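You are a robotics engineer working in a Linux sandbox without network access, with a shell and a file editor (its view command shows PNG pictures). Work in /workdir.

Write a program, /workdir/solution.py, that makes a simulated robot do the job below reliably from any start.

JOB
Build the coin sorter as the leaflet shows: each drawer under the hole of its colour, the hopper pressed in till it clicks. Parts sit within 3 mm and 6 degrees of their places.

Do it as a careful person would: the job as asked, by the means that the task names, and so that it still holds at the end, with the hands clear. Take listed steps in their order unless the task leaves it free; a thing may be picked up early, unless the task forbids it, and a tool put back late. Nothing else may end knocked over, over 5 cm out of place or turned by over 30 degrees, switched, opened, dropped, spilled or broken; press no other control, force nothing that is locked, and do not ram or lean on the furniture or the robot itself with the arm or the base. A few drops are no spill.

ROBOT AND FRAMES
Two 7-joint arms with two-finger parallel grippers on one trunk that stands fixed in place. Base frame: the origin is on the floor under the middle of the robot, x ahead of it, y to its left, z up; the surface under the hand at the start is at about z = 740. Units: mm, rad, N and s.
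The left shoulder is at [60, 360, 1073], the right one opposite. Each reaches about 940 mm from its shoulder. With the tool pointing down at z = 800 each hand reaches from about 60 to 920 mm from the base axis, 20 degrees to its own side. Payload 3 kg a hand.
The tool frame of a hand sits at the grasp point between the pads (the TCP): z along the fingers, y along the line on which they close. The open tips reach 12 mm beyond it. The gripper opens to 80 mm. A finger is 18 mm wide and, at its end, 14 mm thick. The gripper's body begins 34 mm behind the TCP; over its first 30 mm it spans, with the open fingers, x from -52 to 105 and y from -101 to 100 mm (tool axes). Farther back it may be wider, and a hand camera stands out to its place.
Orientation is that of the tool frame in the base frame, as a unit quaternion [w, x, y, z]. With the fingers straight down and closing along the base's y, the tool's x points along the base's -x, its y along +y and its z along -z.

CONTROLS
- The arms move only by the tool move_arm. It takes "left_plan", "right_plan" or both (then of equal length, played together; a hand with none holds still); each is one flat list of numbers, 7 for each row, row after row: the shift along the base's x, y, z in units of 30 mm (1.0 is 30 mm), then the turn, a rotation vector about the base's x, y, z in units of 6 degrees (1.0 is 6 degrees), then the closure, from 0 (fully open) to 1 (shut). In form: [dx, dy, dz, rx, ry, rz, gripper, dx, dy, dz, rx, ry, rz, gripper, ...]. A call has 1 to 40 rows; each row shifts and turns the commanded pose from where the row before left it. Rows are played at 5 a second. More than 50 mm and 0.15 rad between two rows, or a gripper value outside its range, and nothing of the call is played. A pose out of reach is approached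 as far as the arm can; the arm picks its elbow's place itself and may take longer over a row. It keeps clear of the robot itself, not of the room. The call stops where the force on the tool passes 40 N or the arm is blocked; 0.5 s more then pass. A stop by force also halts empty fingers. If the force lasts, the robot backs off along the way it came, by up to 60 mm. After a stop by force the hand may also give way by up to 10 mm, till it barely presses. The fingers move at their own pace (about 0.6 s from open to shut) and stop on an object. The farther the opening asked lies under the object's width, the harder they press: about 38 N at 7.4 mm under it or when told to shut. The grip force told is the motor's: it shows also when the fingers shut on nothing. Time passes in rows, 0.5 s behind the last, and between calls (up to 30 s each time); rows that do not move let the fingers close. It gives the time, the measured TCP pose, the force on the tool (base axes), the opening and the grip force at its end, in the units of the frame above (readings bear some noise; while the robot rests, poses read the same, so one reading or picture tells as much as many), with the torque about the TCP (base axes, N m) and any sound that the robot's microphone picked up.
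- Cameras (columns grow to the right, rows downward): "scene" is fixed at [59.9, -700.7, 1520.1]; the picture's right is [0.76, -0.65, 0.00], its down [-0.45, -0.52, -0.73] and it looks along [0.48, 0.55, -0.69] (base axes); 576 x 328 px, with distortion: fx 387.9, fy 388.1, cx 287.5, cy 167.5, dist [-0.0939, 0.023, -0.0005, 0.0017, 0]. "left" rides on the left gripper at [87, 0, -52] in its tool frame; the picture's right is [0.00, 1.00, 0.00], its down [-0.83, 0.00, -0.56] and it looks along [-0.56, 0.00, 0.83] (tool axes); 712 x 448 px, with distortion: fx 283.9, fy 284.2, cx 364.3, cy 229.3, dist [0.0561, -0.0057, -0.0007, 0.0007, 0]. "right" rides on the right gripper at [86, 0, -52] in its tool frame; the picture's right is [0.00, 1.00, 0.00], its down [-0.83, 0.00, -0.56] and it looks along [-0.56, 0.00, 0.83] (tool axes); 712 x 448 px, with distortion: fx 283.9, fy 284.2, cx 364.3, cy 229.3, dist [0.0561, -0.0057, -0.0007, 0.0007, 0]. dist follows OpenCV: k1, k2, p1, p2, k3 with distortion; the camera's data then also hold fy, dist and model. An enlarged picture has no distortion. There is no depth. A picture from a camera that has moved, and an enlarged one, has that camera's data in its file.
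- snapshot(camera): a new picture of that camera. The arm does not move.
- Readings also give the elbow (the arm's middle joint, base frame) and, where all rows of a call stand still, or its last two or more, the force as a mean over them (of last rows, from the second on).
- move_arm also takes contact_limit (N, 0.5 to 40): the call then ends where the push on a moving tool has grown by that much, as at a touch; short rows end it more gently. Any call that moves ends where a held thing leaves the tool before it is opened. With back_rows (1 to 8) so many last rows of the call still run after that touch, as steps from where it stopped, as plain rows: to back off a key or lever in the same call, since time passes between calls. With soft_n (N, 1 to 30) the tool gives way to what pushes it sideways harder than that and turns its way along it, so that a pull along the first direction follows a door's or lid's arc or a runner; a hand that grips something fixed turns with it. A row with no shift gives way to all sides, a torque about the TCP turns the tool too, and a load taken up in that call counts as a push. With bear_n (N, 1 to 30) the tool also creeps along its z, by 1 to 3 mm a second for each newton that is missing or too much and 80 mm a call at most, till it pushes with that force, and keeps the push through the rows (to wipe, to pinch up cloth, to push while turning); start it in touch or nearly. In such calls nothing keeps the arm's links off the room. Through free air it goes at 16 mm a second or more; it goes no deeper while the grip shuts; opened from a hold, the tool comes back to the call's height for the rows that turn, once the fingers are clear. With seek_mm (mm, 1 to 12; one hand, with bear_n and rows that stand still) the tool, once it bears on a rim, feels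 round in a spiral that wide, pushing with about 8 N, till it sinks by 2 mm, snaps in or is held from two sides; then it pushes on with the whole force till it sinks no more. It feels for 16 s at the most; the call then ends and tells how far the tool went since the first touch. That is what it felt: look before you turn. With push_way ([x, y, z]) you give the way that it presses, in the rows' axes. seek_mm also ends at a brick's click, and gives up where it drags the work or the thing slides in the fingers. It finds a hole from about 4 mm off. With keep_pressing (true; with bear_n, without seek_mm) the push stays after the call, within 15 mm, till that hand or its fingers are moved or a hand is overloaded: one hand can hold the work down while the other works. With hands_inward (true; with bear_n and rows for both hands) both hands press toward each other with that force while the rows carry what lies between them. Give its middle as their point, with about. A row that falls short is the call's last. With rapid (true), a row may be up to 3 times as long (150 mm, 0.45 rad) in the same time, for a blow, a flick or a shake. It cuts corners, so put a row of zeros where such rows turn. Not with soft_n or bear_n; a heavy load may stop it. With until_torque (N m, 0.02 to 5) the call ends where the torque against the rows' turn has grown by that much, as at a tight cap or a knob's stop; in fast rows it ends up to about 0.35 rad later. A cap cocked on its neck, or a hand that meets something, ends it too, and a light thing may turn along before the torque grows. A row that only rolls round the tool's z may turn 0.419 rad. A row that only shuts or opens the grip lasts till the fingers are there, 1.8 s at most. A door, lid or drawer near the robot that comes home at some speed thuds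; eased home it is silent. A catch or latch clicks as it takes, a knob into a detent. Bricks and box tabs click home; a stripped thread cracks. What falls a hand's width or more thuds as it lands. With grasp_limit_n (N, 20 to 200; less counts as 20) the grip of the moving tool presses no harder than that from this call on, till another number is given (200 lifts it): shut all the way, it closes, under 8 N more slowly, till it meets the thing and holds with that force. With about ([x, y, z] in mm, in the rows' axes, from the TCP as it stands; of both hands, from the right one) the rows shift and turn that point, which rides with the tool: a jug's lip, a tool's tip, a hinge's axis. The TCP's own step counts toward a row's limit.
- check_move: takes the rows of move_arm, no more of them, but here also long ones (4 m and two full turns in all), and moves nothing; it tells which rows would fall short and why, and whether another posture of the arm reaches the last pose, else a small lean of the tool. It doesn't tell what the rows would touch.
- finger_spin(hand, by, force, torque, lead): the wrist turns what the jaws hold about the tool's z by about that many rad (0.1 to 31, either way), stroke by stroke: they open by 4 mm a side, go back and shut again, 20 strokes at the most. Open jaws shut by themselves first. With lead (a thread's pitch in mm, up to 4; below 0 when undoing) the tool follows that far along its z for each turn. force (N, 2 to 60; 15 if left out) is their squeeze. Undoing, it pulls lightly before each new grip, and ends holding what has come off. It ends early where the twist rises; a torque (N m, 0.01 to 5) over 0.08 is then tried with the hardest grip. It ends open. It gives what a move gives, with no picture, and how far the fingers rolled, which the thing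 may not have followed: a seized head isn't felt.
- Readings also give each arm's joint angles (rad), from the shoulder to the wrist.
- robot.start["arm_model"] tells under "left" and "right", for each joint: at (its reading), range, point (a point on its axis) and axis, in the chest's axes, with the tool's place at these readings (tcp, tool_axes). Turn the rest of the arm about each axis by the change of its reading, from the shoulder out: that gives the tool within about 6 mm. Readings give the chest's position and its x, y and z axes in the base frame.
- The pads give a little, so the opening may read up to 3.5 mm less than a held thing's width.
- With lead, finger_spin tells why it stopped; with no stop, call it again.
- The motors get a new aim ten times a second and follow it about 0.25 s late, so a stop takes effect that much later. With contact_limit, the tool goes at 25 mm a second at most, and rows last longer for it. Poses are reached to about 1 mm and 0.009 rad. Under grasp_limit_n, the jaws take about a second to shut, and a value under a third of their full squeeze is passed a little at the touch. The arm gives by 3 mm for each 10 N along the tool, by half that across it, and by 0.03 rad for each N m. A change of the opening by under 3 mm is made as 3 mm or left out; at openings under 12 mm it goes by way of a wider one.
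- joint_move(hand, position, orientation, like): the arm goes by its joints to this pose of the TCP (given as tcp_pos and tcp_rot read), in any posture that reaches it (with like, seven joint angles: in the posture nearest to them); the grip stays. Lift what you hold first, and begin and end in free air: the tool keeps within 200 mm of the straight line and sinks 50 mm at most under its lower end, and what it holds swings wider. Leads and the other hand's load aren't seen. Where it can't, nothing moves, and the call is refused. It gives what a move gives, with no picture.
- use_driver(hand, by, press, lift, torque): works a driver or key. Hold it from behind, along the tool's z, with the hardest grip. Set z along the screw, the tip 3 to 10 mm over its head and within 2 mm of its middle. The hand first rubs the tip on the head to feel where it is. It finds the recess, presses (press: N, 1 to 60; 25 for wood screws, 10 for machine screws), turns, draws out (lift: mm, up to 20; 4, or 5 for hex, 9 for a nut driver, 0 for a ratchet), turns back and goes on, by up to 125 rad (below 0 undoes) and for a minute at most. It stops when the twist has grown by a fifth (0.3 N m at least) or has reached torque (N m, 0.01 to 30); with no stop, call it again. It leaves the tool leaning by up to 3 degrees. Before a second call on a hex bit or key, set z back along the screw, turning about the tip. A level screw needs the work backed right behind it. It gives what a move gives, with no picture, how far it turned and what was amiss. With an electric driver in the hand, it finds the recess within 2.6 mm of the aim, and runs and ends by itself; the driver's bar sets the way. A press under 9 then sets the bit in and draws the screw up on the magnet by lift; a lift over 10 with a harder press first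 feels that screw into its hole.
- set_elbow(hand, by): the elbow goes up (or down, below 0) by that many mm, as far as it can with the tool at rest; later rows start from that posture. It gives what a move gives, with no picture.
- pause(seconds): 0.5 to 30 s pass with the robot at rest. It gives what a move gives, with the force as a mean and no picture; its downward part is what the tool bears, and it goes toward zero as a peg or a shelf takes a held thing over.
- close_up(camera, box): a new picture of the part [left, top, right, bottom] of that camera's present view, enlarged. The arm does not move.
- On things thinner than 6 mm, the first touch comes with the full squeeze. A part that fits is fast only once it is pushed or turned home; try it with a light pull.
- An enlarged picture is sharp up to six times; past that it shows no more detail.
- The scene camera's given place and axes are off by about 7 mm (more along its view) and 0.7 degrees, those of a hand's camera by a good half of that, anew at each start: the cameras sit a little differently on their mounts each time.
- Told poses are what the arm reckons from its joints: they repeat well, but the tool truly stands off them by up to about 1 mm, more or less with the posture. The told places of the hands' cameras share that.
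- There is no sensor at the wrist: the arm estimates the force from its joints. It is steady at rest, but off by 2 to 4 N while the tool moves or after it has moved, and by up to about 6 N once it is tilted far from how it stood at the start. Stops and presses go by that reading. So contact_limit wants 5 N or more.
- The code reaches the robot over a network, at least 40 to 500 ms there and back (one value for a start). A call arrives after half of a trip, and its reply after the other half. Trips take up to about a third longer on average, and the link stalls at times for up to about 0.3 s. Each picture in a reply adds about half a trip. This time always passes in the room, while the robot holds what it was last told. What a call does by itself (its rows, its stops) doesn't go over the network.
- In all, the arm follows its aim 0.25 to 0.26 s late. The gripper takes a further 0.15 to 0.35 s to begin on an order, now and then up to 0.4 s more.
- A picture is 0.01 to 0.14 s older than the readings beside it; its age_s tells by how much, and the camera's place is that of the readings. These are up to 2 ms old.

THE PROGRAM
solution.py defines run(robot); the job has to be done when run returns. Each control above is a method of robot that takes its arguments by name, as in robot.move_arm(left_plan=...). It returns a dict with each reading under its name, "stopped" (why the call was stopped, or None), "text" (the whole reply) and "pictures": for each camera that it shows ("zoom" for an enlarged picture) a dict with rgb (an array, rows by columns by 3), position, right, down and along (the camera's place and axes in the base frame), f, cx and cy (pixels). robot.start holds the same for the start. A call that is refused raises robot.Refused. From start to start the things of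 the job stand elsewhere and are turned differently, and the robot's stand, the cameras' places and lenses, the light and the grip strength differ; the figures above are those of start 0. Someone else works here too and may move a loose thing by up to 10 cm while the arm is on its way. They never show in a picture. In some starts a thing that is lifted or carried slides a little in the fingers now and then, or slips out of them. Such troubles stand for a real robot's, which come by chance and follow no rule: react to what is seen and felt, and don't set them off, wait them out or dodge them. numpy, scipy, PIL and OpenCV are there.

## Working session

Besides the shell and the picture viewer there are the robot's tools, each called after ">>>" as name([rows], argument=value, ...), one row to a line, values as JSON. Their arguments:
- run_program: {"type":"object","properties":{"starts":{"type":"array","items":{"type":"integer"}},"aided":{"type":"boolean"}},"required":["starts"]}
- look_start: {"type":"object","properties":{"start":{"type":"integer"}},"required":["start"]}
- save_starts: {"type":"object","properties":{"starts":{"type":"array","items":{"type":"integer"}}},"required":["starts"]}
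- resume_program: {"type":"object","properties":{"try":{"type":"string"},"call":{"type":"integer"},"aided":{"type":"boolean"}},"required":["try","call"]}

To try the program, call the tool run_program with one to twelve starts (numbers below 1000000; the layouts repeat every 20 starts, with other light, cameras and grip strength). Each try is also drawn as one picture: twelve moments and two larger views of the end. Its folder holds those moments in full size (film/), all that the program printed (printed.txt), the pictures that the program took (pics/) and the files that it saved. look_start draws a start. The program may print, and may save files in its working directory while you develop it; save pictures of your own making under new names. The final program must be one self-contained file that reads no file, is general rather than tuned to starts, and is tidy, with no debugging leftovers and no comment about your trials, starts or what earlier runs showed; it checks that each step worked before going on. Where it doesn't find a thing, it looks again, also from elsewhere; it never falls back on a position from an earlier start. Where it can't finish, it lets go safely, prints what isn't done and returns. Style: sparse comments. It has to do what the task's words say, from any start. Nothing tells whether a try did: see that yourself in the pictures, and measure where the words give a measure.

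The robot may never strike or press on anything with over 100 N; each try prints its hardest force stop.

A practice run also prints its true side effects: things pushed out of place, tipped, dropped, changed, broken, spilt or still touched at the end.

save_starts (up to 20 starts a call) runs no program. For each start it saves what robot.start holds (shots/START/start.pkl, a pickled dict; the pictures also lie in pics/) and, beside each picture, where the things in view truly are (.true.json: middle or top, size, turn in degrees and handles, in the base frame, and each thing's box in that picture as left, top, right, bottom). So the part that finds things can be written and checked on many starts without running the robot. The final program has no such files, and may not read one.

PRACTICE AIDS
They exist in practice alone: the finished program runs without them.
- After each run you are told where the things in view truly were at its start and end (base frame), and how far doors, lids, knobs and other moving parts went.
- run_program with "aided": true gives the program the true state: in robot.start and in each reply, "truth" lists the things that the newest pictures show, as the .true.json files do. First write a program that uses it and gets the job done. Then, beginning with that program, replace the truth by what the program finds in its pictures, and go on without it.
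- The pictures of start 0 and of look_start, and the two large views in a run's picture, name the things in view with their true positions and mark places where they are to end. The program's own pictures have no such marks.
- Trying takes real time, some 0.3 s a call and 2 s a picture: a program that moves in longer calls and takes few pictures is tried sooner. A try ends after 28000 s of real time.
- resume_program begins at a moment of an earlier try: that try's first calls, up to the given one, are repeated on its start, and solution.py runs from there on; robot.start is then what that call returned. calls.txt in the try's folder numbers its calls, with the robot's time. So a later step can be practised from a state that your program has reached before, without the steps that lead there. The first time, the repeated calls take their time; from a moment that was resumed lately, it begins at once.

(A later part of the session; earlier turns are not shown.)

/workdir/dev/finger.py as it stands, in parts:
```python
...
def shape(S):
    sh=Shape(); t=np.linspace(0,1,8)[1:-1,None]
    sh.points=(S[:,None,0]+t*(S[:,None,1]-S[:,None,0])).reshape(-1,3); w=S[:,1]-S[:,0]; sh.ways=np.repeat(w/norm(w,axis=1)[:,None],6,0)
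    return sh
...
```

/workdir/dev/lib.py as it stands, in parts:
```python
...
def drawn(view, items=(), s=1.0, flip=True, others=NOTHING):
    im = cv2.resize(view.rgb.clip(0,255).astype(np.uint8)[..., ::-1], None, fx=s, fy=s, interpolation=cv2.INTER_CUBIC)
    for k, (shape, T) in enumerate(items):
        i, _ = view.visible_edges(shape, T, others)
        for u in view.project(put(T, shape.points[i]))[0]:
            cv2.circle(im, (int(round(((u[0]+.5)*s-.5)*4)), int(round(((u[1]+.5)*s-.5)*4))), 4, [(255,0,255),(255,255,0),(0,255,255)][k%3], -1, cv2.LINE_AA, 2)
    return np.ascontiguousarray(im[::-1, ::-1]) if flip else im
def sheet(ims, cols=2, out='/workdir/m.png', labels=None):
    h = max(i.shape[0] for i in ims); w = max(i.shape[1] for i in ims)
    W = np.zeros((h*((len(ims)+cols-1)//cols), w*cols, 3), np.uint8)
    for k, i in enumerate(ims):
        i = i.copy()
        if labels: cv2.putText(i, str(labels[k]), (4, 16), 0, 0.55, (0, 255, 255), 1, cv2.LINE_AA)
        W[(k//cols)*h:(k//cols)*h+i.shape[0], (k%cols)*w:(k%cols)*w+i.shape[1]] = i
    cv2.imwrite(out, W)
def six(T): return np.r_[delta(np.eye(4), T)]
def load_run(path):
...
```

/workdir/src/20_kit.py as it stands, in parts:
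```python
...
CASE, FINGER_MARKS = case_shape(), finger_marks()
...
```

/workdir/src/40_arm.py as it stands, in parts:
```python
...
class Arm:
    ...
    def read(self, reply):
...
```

```bash
cd /workdir; cat src/40_arm.py src/50_cell.py
```

```text
# ---------------------------------------------------------------- the arms

LENS = at(87, 0, -52) @ ry(-34) @ rz(90)
HAND = np.array([box((-21, 21), (-102, 102), (-60, -34)), box((-31, 31), (-104, 104), (-105, -60)),
                 box((-52, -28), (-18, 18), (-84, -48)), box((-44, 44), (-92, 92), (-200, -112)),
                 at(95, 0, -68) @ ry(-34) @ box((-13, 13), (-14, 14), (-13, 13)),
                 at(56, 0, -84) @ ry(-25) @ box((-30, 30), (-5, 5), (-5, 5))])
FINGER = np.array([box((-9, 9), (0, 14), (-8, 12)), box((-10, 10), (3, 20), (-16, -8)),
                   box((-11, 11), (8, 26), (-34, -16))])


def fingers(width):
    one = at(y=width / 2) @ FINGER
    return np.vstack([one, rz(180) @ one])


def hand_boxes(width):
    return np.vstack([fingers(width), HAND])


def aimed(target, distance, yaw, slant):
    """Tool pose whose camera looks at target, slant degrees off the vertical, toward yaw."""
    return at(*target) @ rz(yaw) @ ry(34 - slant) @ DOWN @ ry(-34) @ at(z=-distance) @ rz(90) @ inv(LENS)


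class Arm:
    def __init__(self, robot, name):
        self.robot, self.name, self.side = robot, name, 1 if name == "left" else -1
        model = robot.start["arm_model"][name]
        chest = at(*robot.start["chest position"])
        chest[:3, :3] = np.array(robot.start["chest axes"]).T
        self.zero, self.limits = np.array(model["at"]), np.array(model["range"])
        self.pivots = put(chest, model["point"])
        self.spins = np.array(model["axis"]) @ chest[:3, :3].T
        self.spins /= norm(self.spins, axis=1)[:, None]
        self.tool = at(*model["tcp"])
        self.tool[:3, :3] = np.array(model["tool_axes"]).T
        self.tool = chest @ self.tool
        self.mount, self.gain = np.eye(4), 1.0
        self.held = self.hold = self.grasp = None
        self.read(robot.start)
        self.grip = float(np.clip(1 - self.width / 80, 0, 1))

    def read(self, reply):
        self.reply = reply
        self.pose = at(*reply[self.name + "_tcp_pos"])
        self.pose[:3, :3] = Rotation.from_quat(np.roll(reply[self.name + "_tcp_rot"], -1)).as_matrix()
        self.joints = np.array(reply[self.name + "_joint angles"])
        self.width = reply[self.name + "_grip_width"]
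        self.force = np.array(reply[self.name + "_ft_force"])
        return reply["stopped"]

    def forward(self, q):
        """Tool poses, joint places and joint axes for rows of joint angles."""
        turns = Rotation.from_rotvec((self.spins * (q - self.zero)[..., None]).reshape(-1, 3))
        steps = np.tile(np.eye(4), (len(q), 7, 1, 1))
        steps[..., :3, :3] = turns.as_matrix().reshape(-1, 7, 3, 3)
        steps[..., :3, 3] = self.pivots - (steps[..., :3, :3] @ self.pivots[..., None])[..., 0]
        for k in range(1, 7):
            steps[:, k] = steps[:, k - 1] @ steps[:, k]
        places = (steps[..., :3, :3] @ self.pivots[..., None])[..., 0] + steps[..., :3, 3]
        return steps[:, 6] @ self.tool, places, (steps[..., :3, :3] @ self.spins[..., None])[..., 0]

    def solve(self, T, q, rounds=50, comfort=1.0):
        """Joint angles for pose T from rows of first guesses, and the room left to their limits."""
        low, high = self.limits.T
        for k in range(rounds):
            poses, places, spins = self.forward(q)
            error = np.c_[(T[:3, 3] - poses[:, :3, 3]) / 300,
                          Rotation.from_matrix(T[:3, :3] @ poses[:, :3, :3].swapaxes(1, 2)).as_rotvec()]
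            if not comfort and np.abs(error).max() < 1e-3:
                break
            Jt = np.concatenate([np.cross(spins, poses[:, None, :3, 3] - places) / 300, spins], 2)
            J = Jt.swapaxes(1, 2)
            back = Jt @ inv(J @ Jt + 2e-4 * np.eye(6))
            wish = -0.5 * ((2 * q - low - high) / (high - low)) ** 7 - q * (0, 0, 0.08, 0, 0.01, 0, 0)
            wish = wish[..., None] * comfort * (k < rounds - 6)
            step = (back @ (error[..., None] - J @ wish) + wish)[..., 0]
            q = (q + step / np.maximum(1, np.abs(step).max(1, keepdims=True) / 0.4)).clip(low, high)
        return q, np.where(norm(error, axis=1) < 3e-3, np.minimum(q - low, high - q).min(1), -1)

    def follow(self, poses, q):
        """Joint angles along a row of poses for each first posture, and the least room on the way."""
        path, room = [], 9.0
        for T in poses:
            q, left = self.solve(T, q, 6, comfort=0)
            path.append(q)
            room = np.minimum(room, left)
        return np.array(path), room

    def strain(self, q, room):
        return 6 * (0.6 - room).clip(0) + np.abs(q[:, 2])

    def postures(self, T, then=()):
        """Good postures for pose T, best first, from which the poses in then are reached as well."""
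        seeds = [[0.4, 0.5, 0, 2.0, q5, 0.9, q7] for q5 in (-1.5, 0, 1.5) for q7 in (-3, -1.5, 0, 1.5)]
        q, room = self.solve(T, np.array([self.joints, *seeds]))
        if room.max() > 0.12 and len(then):
            room = np.minimum(room, self.follow(route([T, *then], 40), q)[1])
        strain = self.strain(q, room)
        good = []
        for k in np.argsort(strain + 0.15 * np.abs(q - self.joints).max(1)):
            if room[k] > 0.12 and all(np.abs(q[k] - other).max() > 0.4 for _, other in good):
                good.append((strain[k], q[k]))
        return good

    def links(self, places):
        """Boxes round the forearm and the wrist."""
        boxes = []
        for a, b, radius in ((places[3], places[4], 60), (places[4], places[6], 52)):
            turn = Rotation.align_vectors([b - a], [(1, 0, 0)])[0].as_rotvec(degrees=True)
            boxes.append(twist(a, turn) @ box((0, norm(b - a) + 45), (-radius, radius), (-radius, radius)))
        return np.array(boxes)

    def bulk(self):
        """The hand and what it holds, in the tool frame."""
        boxes = hand_boxes(self.width)
        return boxes if self.held is None else np.vstack([boxes, self.hold @ self.held.boxes])

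    def body(self):
        """The hand and the forearm where they are now."""
        return np.vstack([self.pose @ hand_boxes(self.width), self.links(self.forward(self.joints[None])[1][0])])

    def rows(self, move, turn, count, **options):
        row = [float(v) for v in (*move / count / 30, *turn / count / 6, self.grip)]
        for first in range(0, count, 40):
            plan = {self.name + "_plan": row * min(40, count - first)}
            if self.read(self.robot.move_arm(**plan, **options)):
                return False
        return True

    def move(self, T, speed=150.0, **options):
        """Go straight to T; False if the move was stopped."""
        move, turn = delta(self.pose, T)
        return self.rows(move, turn, int(max(norm(move), 5 * norm(turn)) * 5 / speed) + 1, **options)

    def creep(self, T, speed=12.0, limit=7.0):
        """Go to T unless something is in the way; a stop that does not repeat is taken for noise."""
        for _ in range(5):
            before = self.pose
            if self.move(T, speed, contact_limit=limit):
                return True
            if near(before, self.pose, 0.7, 1.0):
                break
            speed = min(speed, 10.0)
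        return False

    def settle(self, T, mm=0.3, degrees=0.2):
        for _ in range(4):
            if near(self.pose, T, mm, degrees) or not self.move(T, 40):
                break

    def set_width(self, width):
        self.grip = float(np.clip(1 - width / 80, 0, 1))
        self.rows(np.zeros(3), np.zeros(3), 2)

    def jump(self, T, q):
        turn = np.roll(Rotation.from_matrix(T[:3, :3]).as_quat(), 1)
        return not self.read(self.robot.joint_move(
            hand=self.name, position=T[:3, 3].tolist(), orientation=turn.tolist(), like=q.tolist()))

    def swing(self, T, q, splits=2):
        """Go to T by the joints, in halves where the robot does not take the way in one."""
        try:
            return self.jump(T, q)
        except self.robot.Refused:
            if not splits:
                raise
        middle = (self.joints + q) / 2
        return self.swing(self.forward(middle[None])[0][0], middle, splits - 1) and self.swing(T, q, splits - 1)

    def rest(self, seconds=0.5):
        self.read(self.robot.pause(seconds=seconds))

    def look(self, points=None):
        """A picture, enlarged on the given points."""
        self.rest()
        wide = self.robot.start["pictures"][self.name]
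        size = np.array(wide["rgb"].shape[1::-1])
        low, high = np.zeros(2), size
        if points is not None:
            p = put(inv(self.pose @ LENS @ self.mount), points)
            p = p[:, :2] / np.maximum(p[:, 2:], 10)
            p *= 1 + wide["dist"][0] * (p ** 2).sum(1, keepdims=True).clip(0, 2)
            pixels = (p * wide["f"] + (wide["cx"], wide["cy"])).clip(0, size)
            span = size * np.clip(((np.ptp(pixels, axis=0) + 50) / size).max(), 0.2, 1)
            low = ((pixels.min(0) + pixels.max(0) - span) / 2).clip(0, size - span)
            high = low + span
        reply = self.robot.close_up(camera=self.name, box=[int(v) for v in (*low, *high)])
        return View(reply["pictures"]["zoom"], self.mount, self.pose @ fingers(self.width), self.gain)

    def sight_fingers(self):
        """Where the camera sees the open fingers; their white also sets its colour balance."""
        self.set_width(80)
        view = self.look(corners([self.pose @ box((-12, 14), (-64, 64), (-14, 18))]))
        view.hands = NOTHING
        guesses = spread(self.pose, at(*self.pose[:3, 3]) @ inv(at(*view.eye)) @ view.pose, x=(12, 1), y=(12, 1), z=(21, 3))
        T, score = search(FINGER_MARKS, guesses, [view], contrast=30, slack=(9, 9, 9, 0.4, 0.4, 0.4))
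        if score < 0.4:
            return None
        white = view.project(put(T, [(9, y, z) for y in (51.7, -51.7) for z in range(-3, 9)]))[0]
        self.gain = self.gain * np.array((142, 140, 128)) / np.median(view.sample(view.rgb, white[None])[0], 0)
        middle = FINGER_MARKS.points.mean(0)
        return put(inv(view.pose) @ T, middle), put(inv(view.told) @ self.pose, middle)


# ---------------------------------------------------------------- the work place

TABLE = 740.0
LIFTS = (0, 30, 70, 130, 210)


class Cell:
    """What is known of the place, and safe travel in it."""

    def __init__(self, robot):
        self.robot = robot
        self.left, self.right = Arm(robot, "left"), Arm(robot, "right")
        self.case = None
        self.poses = {}

    def other(self, arm):
        return self.left if arm is self.right else self.right

    def things(self, *without):
        """Boxes of the case and of the parts that lie or sit somewhere."""
        parts = [T @ part.boxes for part, T in self.poses.items() if part not in without]
        return np.vstack([self.case @ CASE.boxes, *parts])

    def obstacles(self, *without):
        if self.case is None:
            return np.array([box((200, 1200), (-900, 900), (0, TABLE + 160))])
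        leaflet = at(124, 0, MAT - 7) @ ry(24) @ box((0, 80), (-360, 360), (0, 295))
        return np.vstack([self.things(*without), self.case @ BOARD, [self.case @ leaflet]])

    def is_clear(self, bulk, poses, margin, obstacles):
        return all(clearance(T @ bulk, obstacles, margin + 1) > margin for T in poses)

    def arm_is_clear(self, arm, joints, obstacles, margin):
        poses, places, _ = arm.forward(joints)
        bulk = arm.bulk()
        return all(clearance(np.vstack([T @ bulk, arm.links(p)]), obstacles, margin + 1) > margin
                   for T, p in zip(poses, places))

    def ways(self, arm, T, then):
        """Clear ways to T as (start, end, posture), straight ones first; those have no posture."""
        idle = self.other(arm)
        obstacles = np.vstack([self.obstacles(), idle.body(), idle.pose @ idle.bulk()])
        options, here, bulk = arm.postures(T, then), arm.pose, arm.bulk()
        if not options:
            return
        leeway = min(1.5, clearance(here @ bulk, obstacles) - 0.5)
        ups = [up for up in LIFTS if self.is_clear(bulk, route([here, at(z=up) @ here], 15), leeway, obstacles)]
        downs = [down for down in LIFTS if self.is_clear(bulk, route([T, at(z=down) @ T], 15), 1.0, obstacles)]
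        pairs = [(at(z=up) @ here, at(z=down) @ T) for up, down in sorted(itertools.product(ups, downs), key=sum)]
        for start, end in pairs:
            if not self.is_clear(bulk, route([start, end], 20), 14, obstacles):
                continue
            path, room = arm.follow(route([start, end], 30), arm.follow(route([here, start], 40), arm.joints[None])[0][-1])
            last, left = arm.follow(route([end, T, *then], 40), path[-1])
            if min(room, left) < 0.1 or arm.strain(last[-1], left) > options[0][0] + (1.2 if arm.held else 0.4):
                break
            if self.arm_is_clear(arm, path[:, 0], obstacles, 10):
                yield start, end, None
                break
        for (start, end), (_, q) in itertools.product(pairs, options[:3]):
            (q0,), (room0,) = arm.solve(start, arm.joints[None], 14, comfort=0)
            (q1,), (room1,) = arm.solve(end, q[None], 14, comfort=0)
            path = np.linspace(q0, q1, int(np.abs(q1 - q0).max() / 0.08) + 2)
            if min(room0, room1) > 0.03 and self.arm_is_clear(arm, path, obstacles, 22):
                yield start, end, q1

    def travel(self, arm, T, then=()):
        """Bring the tool to T through free air, in a posture that also reaches the poses in then."""
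        for start, end, q in itertools.islice(self.ways(arm, T, then), 4):
            try:
                done = (near(arm.pose, start, 2, 2) or arm.move(start)) and (
                    arm.move(end, 200) if q is None else arm.swing(end, q))
            except self.robot.Refused:
                continue
            if done and (near(end, T, 2, 2) or arm.move(T)) and near(arm.pose, T, 6, 3):
                return
            raise Trouble(f"the {arm.name} arm did not get through: {arm.reply['stopped']}")
        raise Trouble(f"the {arm.name} arm has no clear way")

    def park(self, arm):
        T = at(380, 470 * arm.side, TABLE + 400) @ DOWN
        if not near(arm.pose, T, 30, 20):
            self.travel(arm, T)

    def view_from(self, arm, target, distance, directions, points=None):
        """A picture from the first of the (yaw, slant) directions that the arm can take up."""
        for yaw, slant in directions:
            try:
                self.travel(arm, aimed(target, distance, yaw, slant))
            except Trouble:
                continue
            return arm.look(points)
        raise Trouble(f"the {arm.name} camera cannot get a view")

    def find_case(self, arm):
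        level = TABLE + 7 - MAT
        for x, y in ((620, -60), (480, -150), (760, -100), (600, 150), (600, -300)):
            view = self.view_from(arm, (x, y, level), 420, [(0, 16), (0, 30)])
            for T in find_dots(view, level):
                T, score = search(CASE, spread(T, T, x=(6, 2), y=(6, 2), c=(3, 1.5)), [view], blur=2.0)
                if score > 0.55:
                    self.case = T
                    return
        raise Trouble("the case is not in sight")

    def calibrate(self, arm):
        """Find how the hand's camera sits on its mount, and the case, from several views."""
        self.park(self.other(arm))
        marks = arm.sight_fingers()
        if marks is not None:
            arm.mount = at(*marks[1] - marks[0])
        if self.case is None:
            self.find_case(arm)
        seen = []
        for distance, yaw, slant in ((330, 0, 16), (260, 0, 46), (300, -70, 26), (260, 180, 0), (300, 50, 30),
                                     (330, -40, 40), (300, -25, 28), (380, -10, 35)):
            try:
                view = self.view_from(arm, put(self.case, (0, 0, 45)), distance, [(yaw * arm.side, slant)],
                                      corners(self.case @ CASE.boxes))
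            except Trouble:
                continue
            across = at(*self.case[:3, 3] - view.eye) @ view.pose
            T, score = search(CASE, spread(self.case, across, x=(12, 2), y=(12, 2), z=(10, 5)), [view], blur=2.0)
            if score > 0.55:
                seen.append((view.told, inv(view.pose) @ T))
                arm.mount, self.case = solve_mount(seen, marks, self.case)
            if len(seen) == 4:
                return
        if len(seen) < 2:
            raise Trouble(f"the {arm.name} camera could not be calibrated")


def solve_mount(seen, marks, case):
    """The camera's offset and the level case pose that agree best with all sightings."""
    def unpack(v):
        return twist(v[:3], v[3:6]), at(*v[6:9]) @ rz(v[9])

    def misfit(v):
        mount, T = unpack(v)
        errors = [np.r_[delta(T, told @ mount @ sighting)] / np.repeat((0.6, 0.12), 3) for told, sighting in seen]
        if marks is not None:
            errors.append((put(mount, marks[0]) - marks[1]) / 0.15)
        return np.concatenate([*errors, v[:3] / 5, v[3:6] / 0.5])

    first = np.r_[np.zeros(6), case[:3, 3], delta(np.eye(4), case)[1][2]]
    return unpack(least_squares(misfit, first, loss="soft_l1", f_scale=2).x)
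```

```bash
cd /workdir; cat src/60_build.py dev/wrap.py dev/t2.py dev/lib.py mk
```

```text
# ---------------------------------------------------------------- finding and taking

class Handler(Cell):
    """Finds the parts and takes them up."""

    def __init__(self, robot):
        super().__init__(robot)
        self.seated = []

    def prepare(self):
        for arm in (self.right, self.left):
            self.calibrate(arm)
            for part in (TALL, SHORT, PANE):
                self.poses[part] = self.case @ part.stored
            for y in (-230, 0) if arm is self.right else (250,):
                self.scan(self.view_from(arm, put(self.case, (-110, y, 0)), 300, FROM_ABOVE))

    def scan(self, view):
        """Check the loose parts against a wide view, and look in it for those not known."""
        held = (self.left.held, self.right.held)
        loose = [part for part in LOOSE if part not in self.seated and part not in held]
        hiders = self.things(*loose)
        maps = paint_maps(view, hiders)
        for part in loose:
            if part in self.poses:
                T = self.poses[part]
                shown = exposure(part, T, view, maps) * in_sight(put(T, part.points), view.eye, self.things(part)).mean()
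                if shown < 0.75 or paint_score(part, T[None], view, maps)[0] > 0.35:
                    continue
                del self.poses[part]
            T, score = detect(part, view, maps, self.case, hiders)
            if score > 0.72:
                self.poses[part] = T

    def arms_for(self, point):
        return (self.left, self.right) if put(inv(self.case), point)[1] > 20 else (self.right, self.left)

    def hunt(self, part):
        """Look over the whole board, from several sides, until the part shows."""
        for (x, distance, directions), y in itertools.product(
                ((-110, 300, FROM_ABOVE), (20, 330, FROM_ABOVE), (-60, 300, FROM_ASIDE)), (0, -250, 250)):
            target = put(self.case, (x, y, 0))
            arm = self.arms_for(target)[0]
            self.park(self.other(arm))
            with suppress(Trouble):
                self.scan(self.view_from(arm, target, distance, directions))
            if part in self.poses:
                return
        raise Trouble(f"the {part.name} is not in sight")

    def locate(self, part):
        """Measure a loose part from two sides."""
        for _ in range(4):
            if part not in self.poses:
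                self.hunt(part)
            T = self.poses[part]
            middle = put(T, part.points.mean(0))
            arm = self.arms_for(middle)[0]
            self.park(self.other(arm))
            self.scan(self.view_from(arm, middle, 250, FROM_ABOVE))
            if part not in self.poses or not near(T, self.poses[part], 25, 180):
                continue
            T = self.poses[part]
            around = corners(T @ part.boxes)
            views = [arm.look(around), self.view_from(arm, middle, 230, FROM_ASIDE, around)]
            guesses = spread(T, T @ at(z=15), x=(3, 1.5), y=(3, 1.5), z=(12, 4), a=(12, 6), b=(12, 6))
            T, score = search(part, guesses, views, self.obstacles(part), 2.0, slack=(10, 10, 10, 10, 10, 10))
            if score > 0.7:
                self.poses[part] = T
                return
            del self.poses[part]
        raise Trouble(f"the {part.name} could not be measured")

    def room(self, boxes, stops, obstacles):
        return min(clearance(T @ boxes, obstacles, 10) for T in route(stops, 10))

    def choose(self, part, grasps, goal, entry, arms):
        """The best arm and grasp to take a part from where it is to goal, or None."""
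        obstacles, ranked = self.obstacles(part), []
        for grasp in grasps:
            place = goal @ grasp.pose
            put_room = self.room(hand_boxes(grasp.width + 12), [place, entry @ place], obstacles)
            for turn in range(0, 360, 30) if part.round else (0,):
                T = self.poses[part] @ rz(turn)
                pick = T @ grasp.pose
                if put_room > 1.5 and (room := self.room(hand_boxes(grasp.opening), [pick, ABOVE @ pick], obstacles)) > 2.5:
                    swing = norm(delta(T, goal)[1]) / 200
                    ranked.append((grasp.cost + swing - min(room, 7) - min(put_room, 5), T, grasp))
        for _, T, grasp in sorted(ranked, key=lambda option: option[0])[:12]:
            pick, place = T @ grasp.pose, goal @ grasp.pose
            for arm in arms:
                if arm.postures(ABOVE @ pick, [pick]) and arm.postures(entry @ place, [place]):
                    self.poses[part] = T
                    return arm, grasp
        return None

    def recheck(self, arm, part, reach):
        """Look at a part once more from the hand that is about to take it."""
        T = self.poses[part]
        view = arm.look(corners(T @ part.boxes))
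        slack = (2, 2, 0.7, 0.4, 0.4, 0.01 if part.round else 2)
        self.poses[part], score = fit(part, T, [view], self.obstacles(part), reach, slack, T)
        if score < part.clear_sight or not near(T, self.poses[part], reach + 0.5, 4):
            self.poses[part] = T
            return False
        return True

    def take(self, arm, part, grasp):
        """Grip a part and lift it; False if it was not where it had been seen."""
        self.park(self.other(arm))
        arm.set_width(grasp.opening)
        pick = self.poses[part] @ grasp.pose
        self.travel(arm, ABOVE @ pick, [pick])
        if not self.recheck(arm, part, 4.0):
            return False
        pick = self.poses[part] @ grasp.pose
        arm.settle(ABOVE @ pick, 0.6, 0.4)
        if arm.creep(pick, 25):
            arm.settle(pick, 0.5, 0.3)
        if near(arm.pose, pick, 2, 2) and self.recheck(arm, part, 2.5):
            error = inv(arm.pose) @ self.poses[part] @ grasp.pose
            if abs(error[1, 3]) > 0.8:
                arm.settle(arm.pose @ at(y=error[1, 3]), 0.5, 0.3)
            arm.set_width(0)
            if abs(arm.width - grasp.width + 1) < 2.2:
                in_plane = twist(error[:3, 3] * (1, 0, 1), delta(np.eye(4), error)[1] * (0, 1, 0))
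                arm.held, arm.hold, arm.grasp = part, in_plane @ inv(grasp.pose), grasp
                del self.poses[part]
                arm.move(at(z=22) @ arm.pose, 40)
                arm.move(at(z=28) @ arm.pose)
                return True
            arm.set_width(grasp.opening)
        arm.move(ABOVE @ arm.pose, 60)
        return False

    def let_go(self, arm, away):
        part = arm.held
        self.poses[part], arm.held = arm.pose @ arm.hold, None
        arm.set_width(arm.grasp.width + 12)
        arm.move(away @ arm.pose, 60)


FROM_ABOVE = ((0, 5), (0, 18), (30, 18), (-30, 18), (0, 30))
FROM_ASIDE = ((0, 38), (40, 38), (-40, 38), (90, 34), (-90, 34), (0, 24))
ABOVE = at(z=50)


# ---------------------------------------------------------------- building

class Builder(Handler):

    def anchored(self, arm, points, hiders):
        """A view whose camera pose is set by where it shows the case."""
        view = arm.look(np.r_[points, corners(self.case @ CASE.boxes[1:])])
        T, score = fit(CASE, self.case, [view], hiders, 3.5, (2, 2, 2, 0.15, 0.15, 0.15))
        if score < 0.5:
            raise Trouble("the case is not where it was")
        view.place(self.case @ inv(T) @ view.pose)
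        return view

    def gauge(self, arm, watcher=None):
        """Measure the held part against the case."""
        part, T = arm.held, arm.pose @ arm.hold
        around = corners(T @ part.boxes)
        parts = self.things()[len(CASE.boxes):]
        views = [self.anchored(eye, around, np.vstack([parts, T @ part.boxes])) if eye is arm else None for eye in (arm,)]
        if watcher:
            hand = arm.pose @ hand_boxes(arm.width)
            views.insert(0, self.anchored(watcher, around, np.vstack([parts, T @ part.boxes, hand])))
            views[0].hands = np.vstack([views[0].hands, hand])
        options = dict(slack=(4, 1.5, 4, 0.4, 5, 0.4), axes=arm.pose)
        T, score = max(fit(part, T, views, self.things(), 2.5, **options),
                       search(part, spread(T, arm.pose, x=(9, 1.5), z=(9, 1.5), b=(14, 2)), views, self.things(), 1.5, **options),
                       key=lambda result: result[1])
        print("gauge", part.name, six(inv(arm.pose) @ T @ inv(arm.hold)), round(score, 2), six(inv(arm.pose) @ T @ arm.grasp.pose))
        if score < part.clear_sight:
            raise Trouble(f"the {part.name} cannot be made out in the hand")
        arm.hold = inv(arm.pose) @ T

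    def aim(self, arm, x=0.0, y=0.0, z=0.0):
        """The tool pose that holds the part this far from its seat."""
        return self.case @ at(x, y, z) @ arm.held.seat @ inv(arm.hold)

    def offset(self, arm):
        """How far the held part is from its seat, along the case's axes."""
        return delta(arm.held.seat, inv(self.case) @ arm.pose @ arm.hold)[0]

    def align(self, arm, watcher, *shift):
        for _ in range(3):
            self.gauge(arm, watcher)
            close = near(arm.pose, self.aim(arm, *shift), 1.5, 1.0)
            arm.settle(self.aim(arm, *shift))
            if close:
                return

    def post(self, watcher, target, directions):
        for yaw, slant, distance in directions:
            with suppress(Trouble):
                self.travel(watcher, aimed(put(self.case, target), distance, yaw, slant))
                return watcher
        return None

    def insert_divider(self, arm):
        part = arm.held
        rise = part.entry[2, 3]
        self.travel(arm, self.aim(arm, -8, 0, 130), [self.aim(arm)])
        watcher = self.post(self.other(arm), (12, part.seat[1, 3], 120),
                            [(yaw * arm.side, slant, distance) for distance in (300, 360) for yaw, slant in ((95, 55), (85, 50), (75, 45))])
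        self.align(arm, watcher, -8, 0, 130)
        arm.creep(self.aim(arm, -5, 0, rise), 25)
        self.align(arm, watcher, -3, 0, rise)
        arm.settle(self.aim(arm, -0.3, 0, rise))
        print('entry', self.offset(arm), arm.force)
        for z in (rise - 10, 14, 7, -1):
            ok = arm.creep(self.aim(arm, -0.3, 0, z), 20 if z == 14 else 8)
            print(z, ok, self.offset(arm), arm.force, arm.reply['stopped'])
        self.gauge(arm, watcher)
        print('final', self.offset(arm))
        self.let_go(arm, at(z=60))
        self.seated.append(part)



# ---- development only
import pickle, time, traceback
np.set_printoptions(suppress=True, linewidth=170, precision=2)
LOG = dict(views=[], fits=[])
def six(T): return np.r_[delta(np.eye(4), T)]
_look, _fit = Arm.look, fit
def _dev_look(self, points=None):
    v = _look(self, points); v.number = len(LOG['views'])
    LOG['views'].append(dict(arm=self.name, tool=self.pose, width=self.width, gain=self.gain, mount=self.mount, hands=v.hands, told=v.told, f=v.f, centre=v.centre, time=self.reply['time']))
    return v
Arm.look = _dev_look
def fit(shape, T, views, others=NOTHING, *a, **k):
    out = _fit(shape, T, views, others, *a, **k)
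    LOG['fits'].append(dict(name=getattr(shape, 'name', 'case' if shape is CASE else 'marks'), start=T, T=out[0], score=out[1], views=[(v.number, v.pose) for v in views], others=others, a=a, k=k))
    return out
def save_log():
    pickle.dump(LOG, open('log.pkl', 'wb'))
def true_things(arm):
    return {t['name']: t for t in (arm.reply.get('truth') or [])}
_jump = Arm.jump
def _dev_jump(self, T, q):
    try:
        return _jump(self, T, q)
    except self.robot.Refused as e:
        print('REFUSED', self.name, self.pose[:3, 3], T[:3, 3], self.joints, q, str(e)[:300]); raise
Arm.jump = _dev_jump
def run(robot):
    c = Builder(robot)
    try:
        c.prepare()
        print({p.name: six(inv(c.case) @ T).round(0).tolist() for p, T in c.poses.items() if p in LOOSE})
        for part in (TALL, SHORT):
            arm, grasp = c.choose(part, part.grasps, c.case @ part.seat, part.entry, [c.left])
            print('take', c.take(arm, part, grasp), arm.width)
            c.insert_divider(arm)
        LOG['state'] = dict(case=c.case)
    finally:
        save_log()
import glob, pickle, sys, time
exec(''.join(open(f).read() for f in sorted(glob.glob('/workdir/src/*.py'))))
np.set_printoptions(suppress=True, linewidth=170, precision=2)
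N=[0,1,2,3,4,5,8,9,10,11,12,13,14,15,16,18,19]
def load(n):
    d = pickle.load(open(f'/workdir/data/s{n}.pkl', 'rb'))
    gain={}
    for s in d['shots']:
        if s['tag']=='survey' and s['arm'] not in gain:
            v=View(s['pic'], d['mount'][s['arm']])
            gain[s['arm']]=np.array((170,170,160))/np.median(v.sample(v.rgb,v.project(put(s['tool'],grid((9,),(52,-52),0).repeat(4,0)+np.tile([[0,0,-2],[0,0,0],[0,0,2],[0,0,5]],(2,1))))[0][None])[0],0)
    for s in d['shots']:
        s['view'] = View(s['pic'], d['mount'][s['arm']], s['hands'], gain[s['arm']])
    return d
TN={'ramp':'coin ramp','lid':'sorter lid','hopper':'coin hopper','pane':'front pane',**{c+' drawer':c+' coin drawer' for c in BAYS}}
MID={'ramp':(0,0,7.5),'lid':(0,0,25),'hopper':(0,0,15),**{c+' drawer':(-8.35,0,14) for c in BAYS}}
def truth(n):
    import json
    T={}
    for f in glob.glob(f'/workdir/shots/{n}/pics/*.true.json'):
        for t in json.load(open(f))['things']: T[t['name']]=t
    return T
def drawn(view, items=(), s=1.0, flip=True, others=NOTHING):
    im = cv2.resize(view.rgb.clip(0,255).astype(np.uint8)[..., ::-1], None, fx=s, fy=s, interpolation=cv2.INTER_CUBIC)
    for k, (shape, T) in enumerate(items):
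        i, _ = view.visible_edges(shape, T, others)
        for u in view.project(put(T, shape.points[i]))[0]:
            cv2.circle(im, (int(round(((u[0]+.5)*s-.5)*4)), int(round(((u[1]+.5)*s-.5)*4))), 4, [(255,0,255),(255,255,0),(0,255,255)][k%3], -1, cv2.LINE_AA, 2)
    return np.ascontiguousarray(im[::-1, ::-1]) if flip else im
def sheet(ims, cols=2, out='/workdir/m.png', labels=None):
    h = max(i.shape[0] for i in ims); w = max(i.shape[1] for i in ims)
    W = np.zeros((h*((len(ims)+cols-1)//cols), w*cols, 3), np.uint8)
    for k, i in enumerate(ims):
        i = i.copy()
        if labels: cv2.putText(i, str(labels[k]), (4, 16), 0, 0.55, (0, 255, 255), 1, cv2.LINE_AA)
        W[(k//cols)*h:(k//cols)*h+i.shape[0], (k%cols)*w:(k%cols)*w+i.shape[1]] = i
    cv2.imwrite(out, W)
def six(T): return np.r_[delta(np.eye(4), T)]
def load_run(path):
    from PIL import Image
    log = pickle.load(open(path + '/log.pkl', 'rb'))
    files = sorted(glob.glob(path + '/pics/*_zoom.png'), key=lambda f: int(f.split('/')[-1].split('_')[0]))[-len(log['views']):]
    V = []
    for f, d in zip(files, log['views']):
        pic = dict(rgb=np.array(Image.open(f).convert('RGB')), f=d['f'], cx=d['centre'][0], cy=d['centre'][1], position=d['told'][:3, 3], right=d['told'][:3, 0], down=d['told'][:3, 1], along=d['told'][:3, 2])
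        v = View(pic, d['mount'], d['hands'], d['gain']); v.tool, v.arm, v.time = d['tool'], d['arm'], d['time']; V.append(v)
    return log, V
SHAPES = {p.name: p for p in (TALL, SHORT, PANE, *LOOSE)}; SHAPES.update(case=CASE, marks=FINGER_MARKS)
def measure(build, par, obs, reaches=(4, 3, 2, 2), slack=(2, 2, 2, 1, 1, 1), fixed=()):
    """obs: list of [views, T, others]; build(par) must keep the point count."""
    keys = [k for k in par if k not in fixed]; par = dict(par); T0 = [o[1] for o in obs]
    x = np.r_[[par[k] for k in keys], np.zeros(6 * len(obs))]; x0 = x.copy()
    def un(x):
        p = dict(par); p.update(zip(keys, x))
        return p, [T @ twist(m[:3], m[3:]) for T, m in zip(T0, x[len(keys):].reshape(-1, 6))]
    for reach in reaches:
        p, Ts = un(x); sh = build(p); M = []
        for k, (views, _, others) in enumerate(obs):
            for v in views:
                i, nr = v.visible_edges(sh, Ts[k], others)
                if not len(i): continue
                pix = v.project(put(Ts[k], sh.points[i]))[0]; o, st = v.edge_candidates(pix, nr, reach)
                b = (np.sqrt(st) * np.exp(-0.5 * (o / (0.6 * reach)) ** 2)).argmax(1); r = np.arange(len(i)); ok = st[r, b] > 4
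                M.append((k, v, i[ok], nr[ok], ((pix * nr).sum(1) + o[r, b])[ok]))
        def res(x):
            p, Ts = un(x); P = build(p).points
            return np.concatenate([(v.project(put(Ts[k], P[i]))[0] * nr).sum(1) - pl for k, v, i, nr, pl in M] + [(x - x0)[:len(keys)] * 0.1, x[len(keys):] / np.tile(slack, len(obs))])
        r = least_squares(res, x, loss='cauchy', f_scale=0.6); x = r.x
    p, Ts = un(x); sd = np.sqrt(np.diag(np.linalg.inv(r.jac.T @ r.jac)))
    print('med', np.median(abs(r.fun)).round(2), {k: (round(float(p[k]), 2), round(float(s), 2)) for k, s in zip(keys, sd)}); print(x[len(keys):].reshape(-1, 6))
    return p, Ts
def seg(s, path, n=6):
    for a, b in itertools.pairwise(np.array(path, float)):
        t = np.linspace(0, 1, n + 2)[1:-1, None]; s.points = np.vstack([s.points, a + t * (b - a)]); s.ways = np.vstack([s.ways, [(b - a) / norm(b - a)] * n])
class G:
    def __init__(s, p): s.__dict__.update(p)
#!/bin/bash
cd /workdir; cat src/*.py dev/wrap.py "$@" > solution.py; python3 -c "import runpy; runpy.run_path('solution.py')"
```

```bash
cd /workdir; ls runs/015_start7 runs/015_start7/film; cat runs/015_start7/calls.txt | cut -c1-260 | sed -n 40,80p; cat runs/015_start7/printed.txt | head -40
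```

```text
runs/015_start7:
calls.txt
film
film.png
log.pkl
pics
printed.txt
solution.py

runs/015_start7/film:
00_0s.png
01_12s.png
02_20s.png
03_31s.png
04_46s.png
05_60s.png
06_66s.png
07_77s.png
08_89s.png
09_100s.png
10_107s.png
11_113s.png
40 70.7 s pause
41 70.9 s close_up
42 73.7 s move_arm
43 75.0 s pause
44 75.2 s close_up
45 77.1 s move_arm
46 80.4 s move_arm
47 81.6 s pause
48 81.8 s close_up
49 83.3 s move_arm
50 86.0 s move_arm
51 86.9 s move_arm
52 87.9 s move_arm
53 88.8 s move_arm
54 89.7 s move_arm
55 90.9 s pause
56 91.1 s close_up
57 92.8 s move_arm
58 94.1 s move_arm
59 95.0 s move_arm
60 97.3 s move_arm
61 100.5 s joint_move
62 102.5 s joint_move
63 104.6 s joint_move
64 106.8 s joint_move
65 107.8 s move_arm
66 111.2 s move_arm
67 112.4 s pause
68 112.6 s close_up
{'green drawer': [-179.0, -80.0, -11.0, 1.0, -2.0, 34.0], 'red drawer': [-155.0, -2.0, -10.0, 1.0, -1.0, -1.0], 'lid': [-164.0, -296.0, -5.0, -4.0, -3.0, 99.0], 'hopper': [-197.0, -199.0, -11.0, 0.0, -0.0, 2.0], 'ramp': [-161.0, 241.0, -6.0, -5.0, -1.0, -34.0], 'yellow drawer': [-109.0, 97.0, -15.0, 5.0, -11.0, 114.0]}
take True 3.8
REFUSED left [790.3  35.3 940.7] [ 733.71 -117.78  978.42] [0.23 0.88 0.02 1.28 1.3  1.07 1.13] [ 1.15  0.88 -0.7   1.44 -1.14  0.3  -1.24] it found no way there; nothing moved
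REFUSED left [790.3  35.3 940.7] [781.33  45.68 884.07] [0.23 0.88 0.02 1.28 1.3  1.07 1.13] [ 0.69  0.88 -0.34  1.36  0.08  0.68 -0.06] it found no way there; nothing moved
REFUSED left [781.4  45.3 884.7] [ 733.71 -117.78  978.42] [ 0.68  0.88 -0.33  1.36  0.07  0.69 -0.05] [ 1.15  0.88 -0.7   1.44 -1.14  0.3  -1.24] it found no way there; nothing moved
Traceback (most recent call last):
  File "solution.py", line 1189, in run
    c.insert_divider(arm)
    ~~~~~~~~~~~~~~~~^^^^^
  File "solution.py", line 1140, in insert_divider
    self.align(arm, watcher, -8, 0, 130)
    ~~~~~~~~~~^^^^^^^^^^^^^^^^^^^^^^^^^^
  File "solution.py", line 1121, in align
    self.gauge(arm, watcher)
    ~~~~~~~~~~^^^^^^^^^^^^^^
  File "solution.py", line 1097, in gauge
    views = [self.anchored(eye, around, np.vstack([parts, T @ part.boxes])) if eye is arm else None for eye in (arm,)]
             ~~~~~~~~~~~~~^^^^^^^^^^^^^^^^^^^^^^^^^^^^^^^^^^^^^^^^^^^^^^^^^
  File "solution.py", line 1088, in anchored
    raise Trouble("the case is not where it was")
<run_path>.Trouble: the case is not where it was
```

```bash
cd /workdir; python3 -c "
import cv2,numpy as np,glob
f=sorted(glob.glob('runs/015_start7/film/*.png'))[8:12]
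ims=[cv2.imread(x) for x in f]; print([i.shape for i in ims])
cv2.imwrite('m.png',np.vstack([np.hstack(ims[:2]),np.hstack(ims[2:])]))"; ls runs/015_start7/pics | tail
```

```text
[(400, 640, 3), (400, 640, 3), (400, 640, 3), (400, 640, 3)]
051_zoom.json
051_zoom.png
055_zoom.json
055_zoom.png
060_zoom.json
060_zoom.png
070_zoom.json
070_zoom.png
089_zoom.json
089_zoom.png
```

View /workdir/m.png

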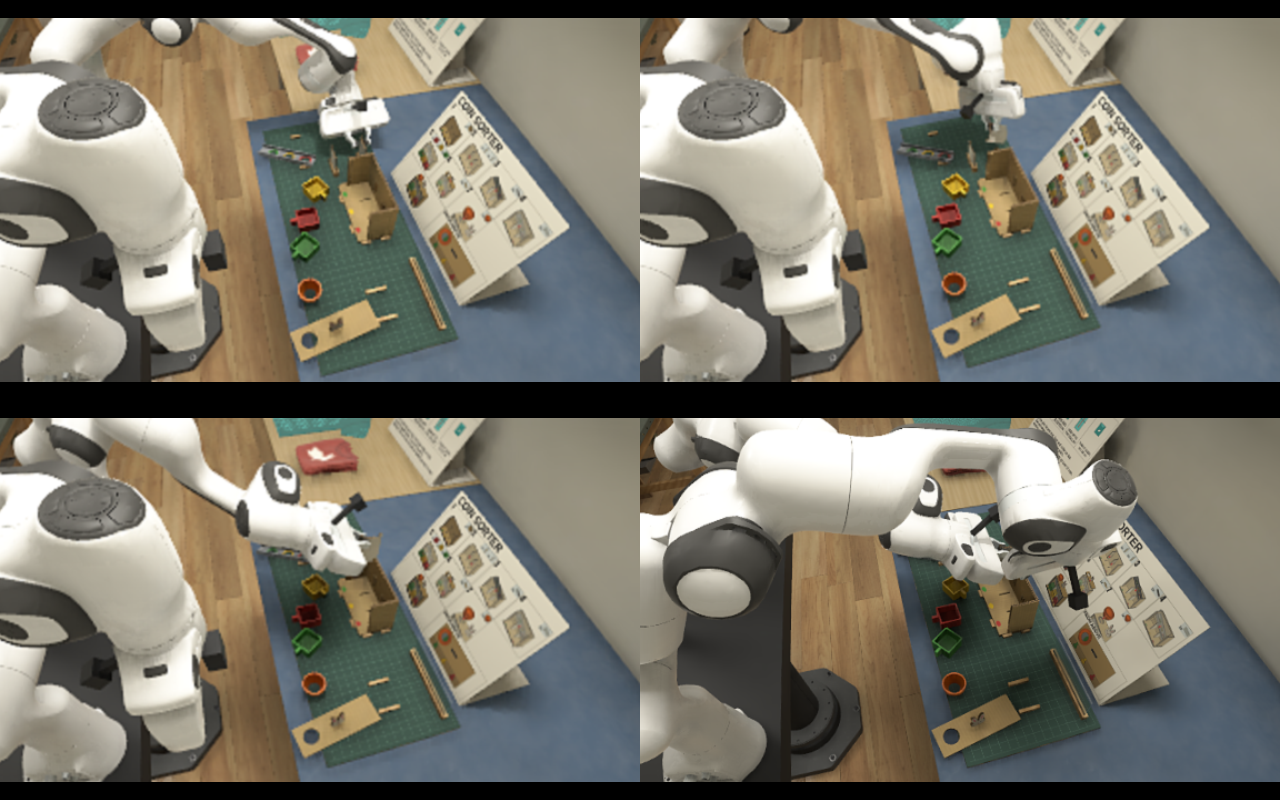

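```bash
cd /workdir; python3 -c "
import cv2,numpy as np,glob
f=sorted(glob.glob('runs/015_start7/film/*.png'))
ims=[cv2.imread(x) for x in f]
t=ims[0][300:365,285:400]
t2=ims[0][260:345,400:460]
for x,i in zip(f,ims):
    out=[]
    for tt,(y0,x0) in ((t,(300,285)),(t2,(260,400))):
        r=cv2.matchTemplate(i[y0-15:y0+tt.shape[0]+15,x0-15:x0+tt.shape[1]+15],tt,cv2.TM_CCOEFF_NORMED); _,m,_,l=cv2.minMaxLoc(r); out.append((round(m,2),l[0]-15,l[1]-15))
    print(x,out)
"; cat > /tmp/a.py <<'E'
exec(open('/workdir/dev/lib.py').read())
log,V=load_run('/workdir/runs/015_start7')
for v in V: print(v.arm,v.time,v.tool[:3,3])
for f in log['fits'][-8:]: print(f['name'],round(f['score'],2),six(f['T']),[k for k,_ in f['views']])
sheet([drawn(v,[(CASE,log['fits'][-1]['start'])]) for v in V[-4:]])
E
python3 /tmp/a.py
```

```text
runs/015_start7/film/00_0s.png [(1.0, 0, 0), (1.0, 0, 0)]
runs/015_start7/film/01_12s.png [(0.98, 0, 0), (0.95, 0, 0)]
runs/015_start7/film/02_20s.png [(0.98, 0, 0), (0.95, 0, 0)]
runs/015_start7/film/03_31s.png [(0.89, 0, 0), (0.63, 1, 2)]
runs/015_start7/film/04_46s.png [(0.98, 0, 0), (0.95, 0, 0)]
runs/015_start7/film/05_60s.png [(0.98, 0, 0), (0.95, 0, 0)]
runs/015_start7/film/06_66s.png [(0.98, 0, 0), (0.95, 0, 0)]
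runs/015_start7/film/07_77s.png [(0.98, 0, 0), (0.95, 0, 0)]
runs/015_start7/film/08_89s.png [(0.98, 0, 0), (0.95, 0, 0)]
runs/015_start7/film/09_100s.png [(0.87, 1, -5), (0.59, 5, -2)]
runs/015_start7/film/10_107s.png [(0.87, 1, -5), (0.59, 5, -2)]
runs/015_start7/film/11_113s.png [(0.8, 1, -5), (0.58, 5, -3)]
right 5.4 [ 464.9 -297.1 1076.8]
right 9.3 [ 570.5  -60.  1084.6]
right 13.0 [ 723.9 -148.8 1043.9]
right 16.5 [ 656.6 -149.9  950.9]
right 21.1 [ 729.7 -199.8 1007.4]
right 26.7 [ 703.7 -150.4  970.4]
right 32.3 [ 662.4 -380.5  968.4]
right 40.8 [ 662.2 -150.6  968.2]
left 48.0 [ 380.2  469.3 1140.1]
left 54.1 [ 657.4 -149.7  949.2]
left 60.9 [ 703.7 -148.3  970.3]
left 67.1 [ 655.3  -71.1 1014.1]
left 70.7 [ 618.9 -124.5 1063. ]
left 75.0 [660.5 101.1 968.2]
left 81.6 [792.7  36.9 868.5]
left 90.9 [790.4  35.  819.2]
left 112.4 [ 733.7 -117.9  949. ]
case 0.87 [ 747.43 -147.58  756.54    0.1    -0.1     0.5 ] [11]
case 0.88 [ 747.41 -147.55  756.57    0.1    -0.12    0.51] [11]
case 0.81 [ 747.72 -146.93  757.64    0.08   -0.35    0.54] [12]
case 0.8 [ 747.73 -146.93  757.62    0.06   -0.34    0.53] [12]
case 0.8 [ 747.74 -146.93  757.6     0.06   -0.33    0.53] [12]
tall divider 0.62 [792.17  16.72 836.21  -0.35   0.42 -85.95] [14]
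tall divider 0.62 [792.37  16.72 836.12  -0.27   0.38 -85.57] [15]
case 0.18 [ 749.7  -146.67  755.97    0.04    0.      0.3 ] [16]
```

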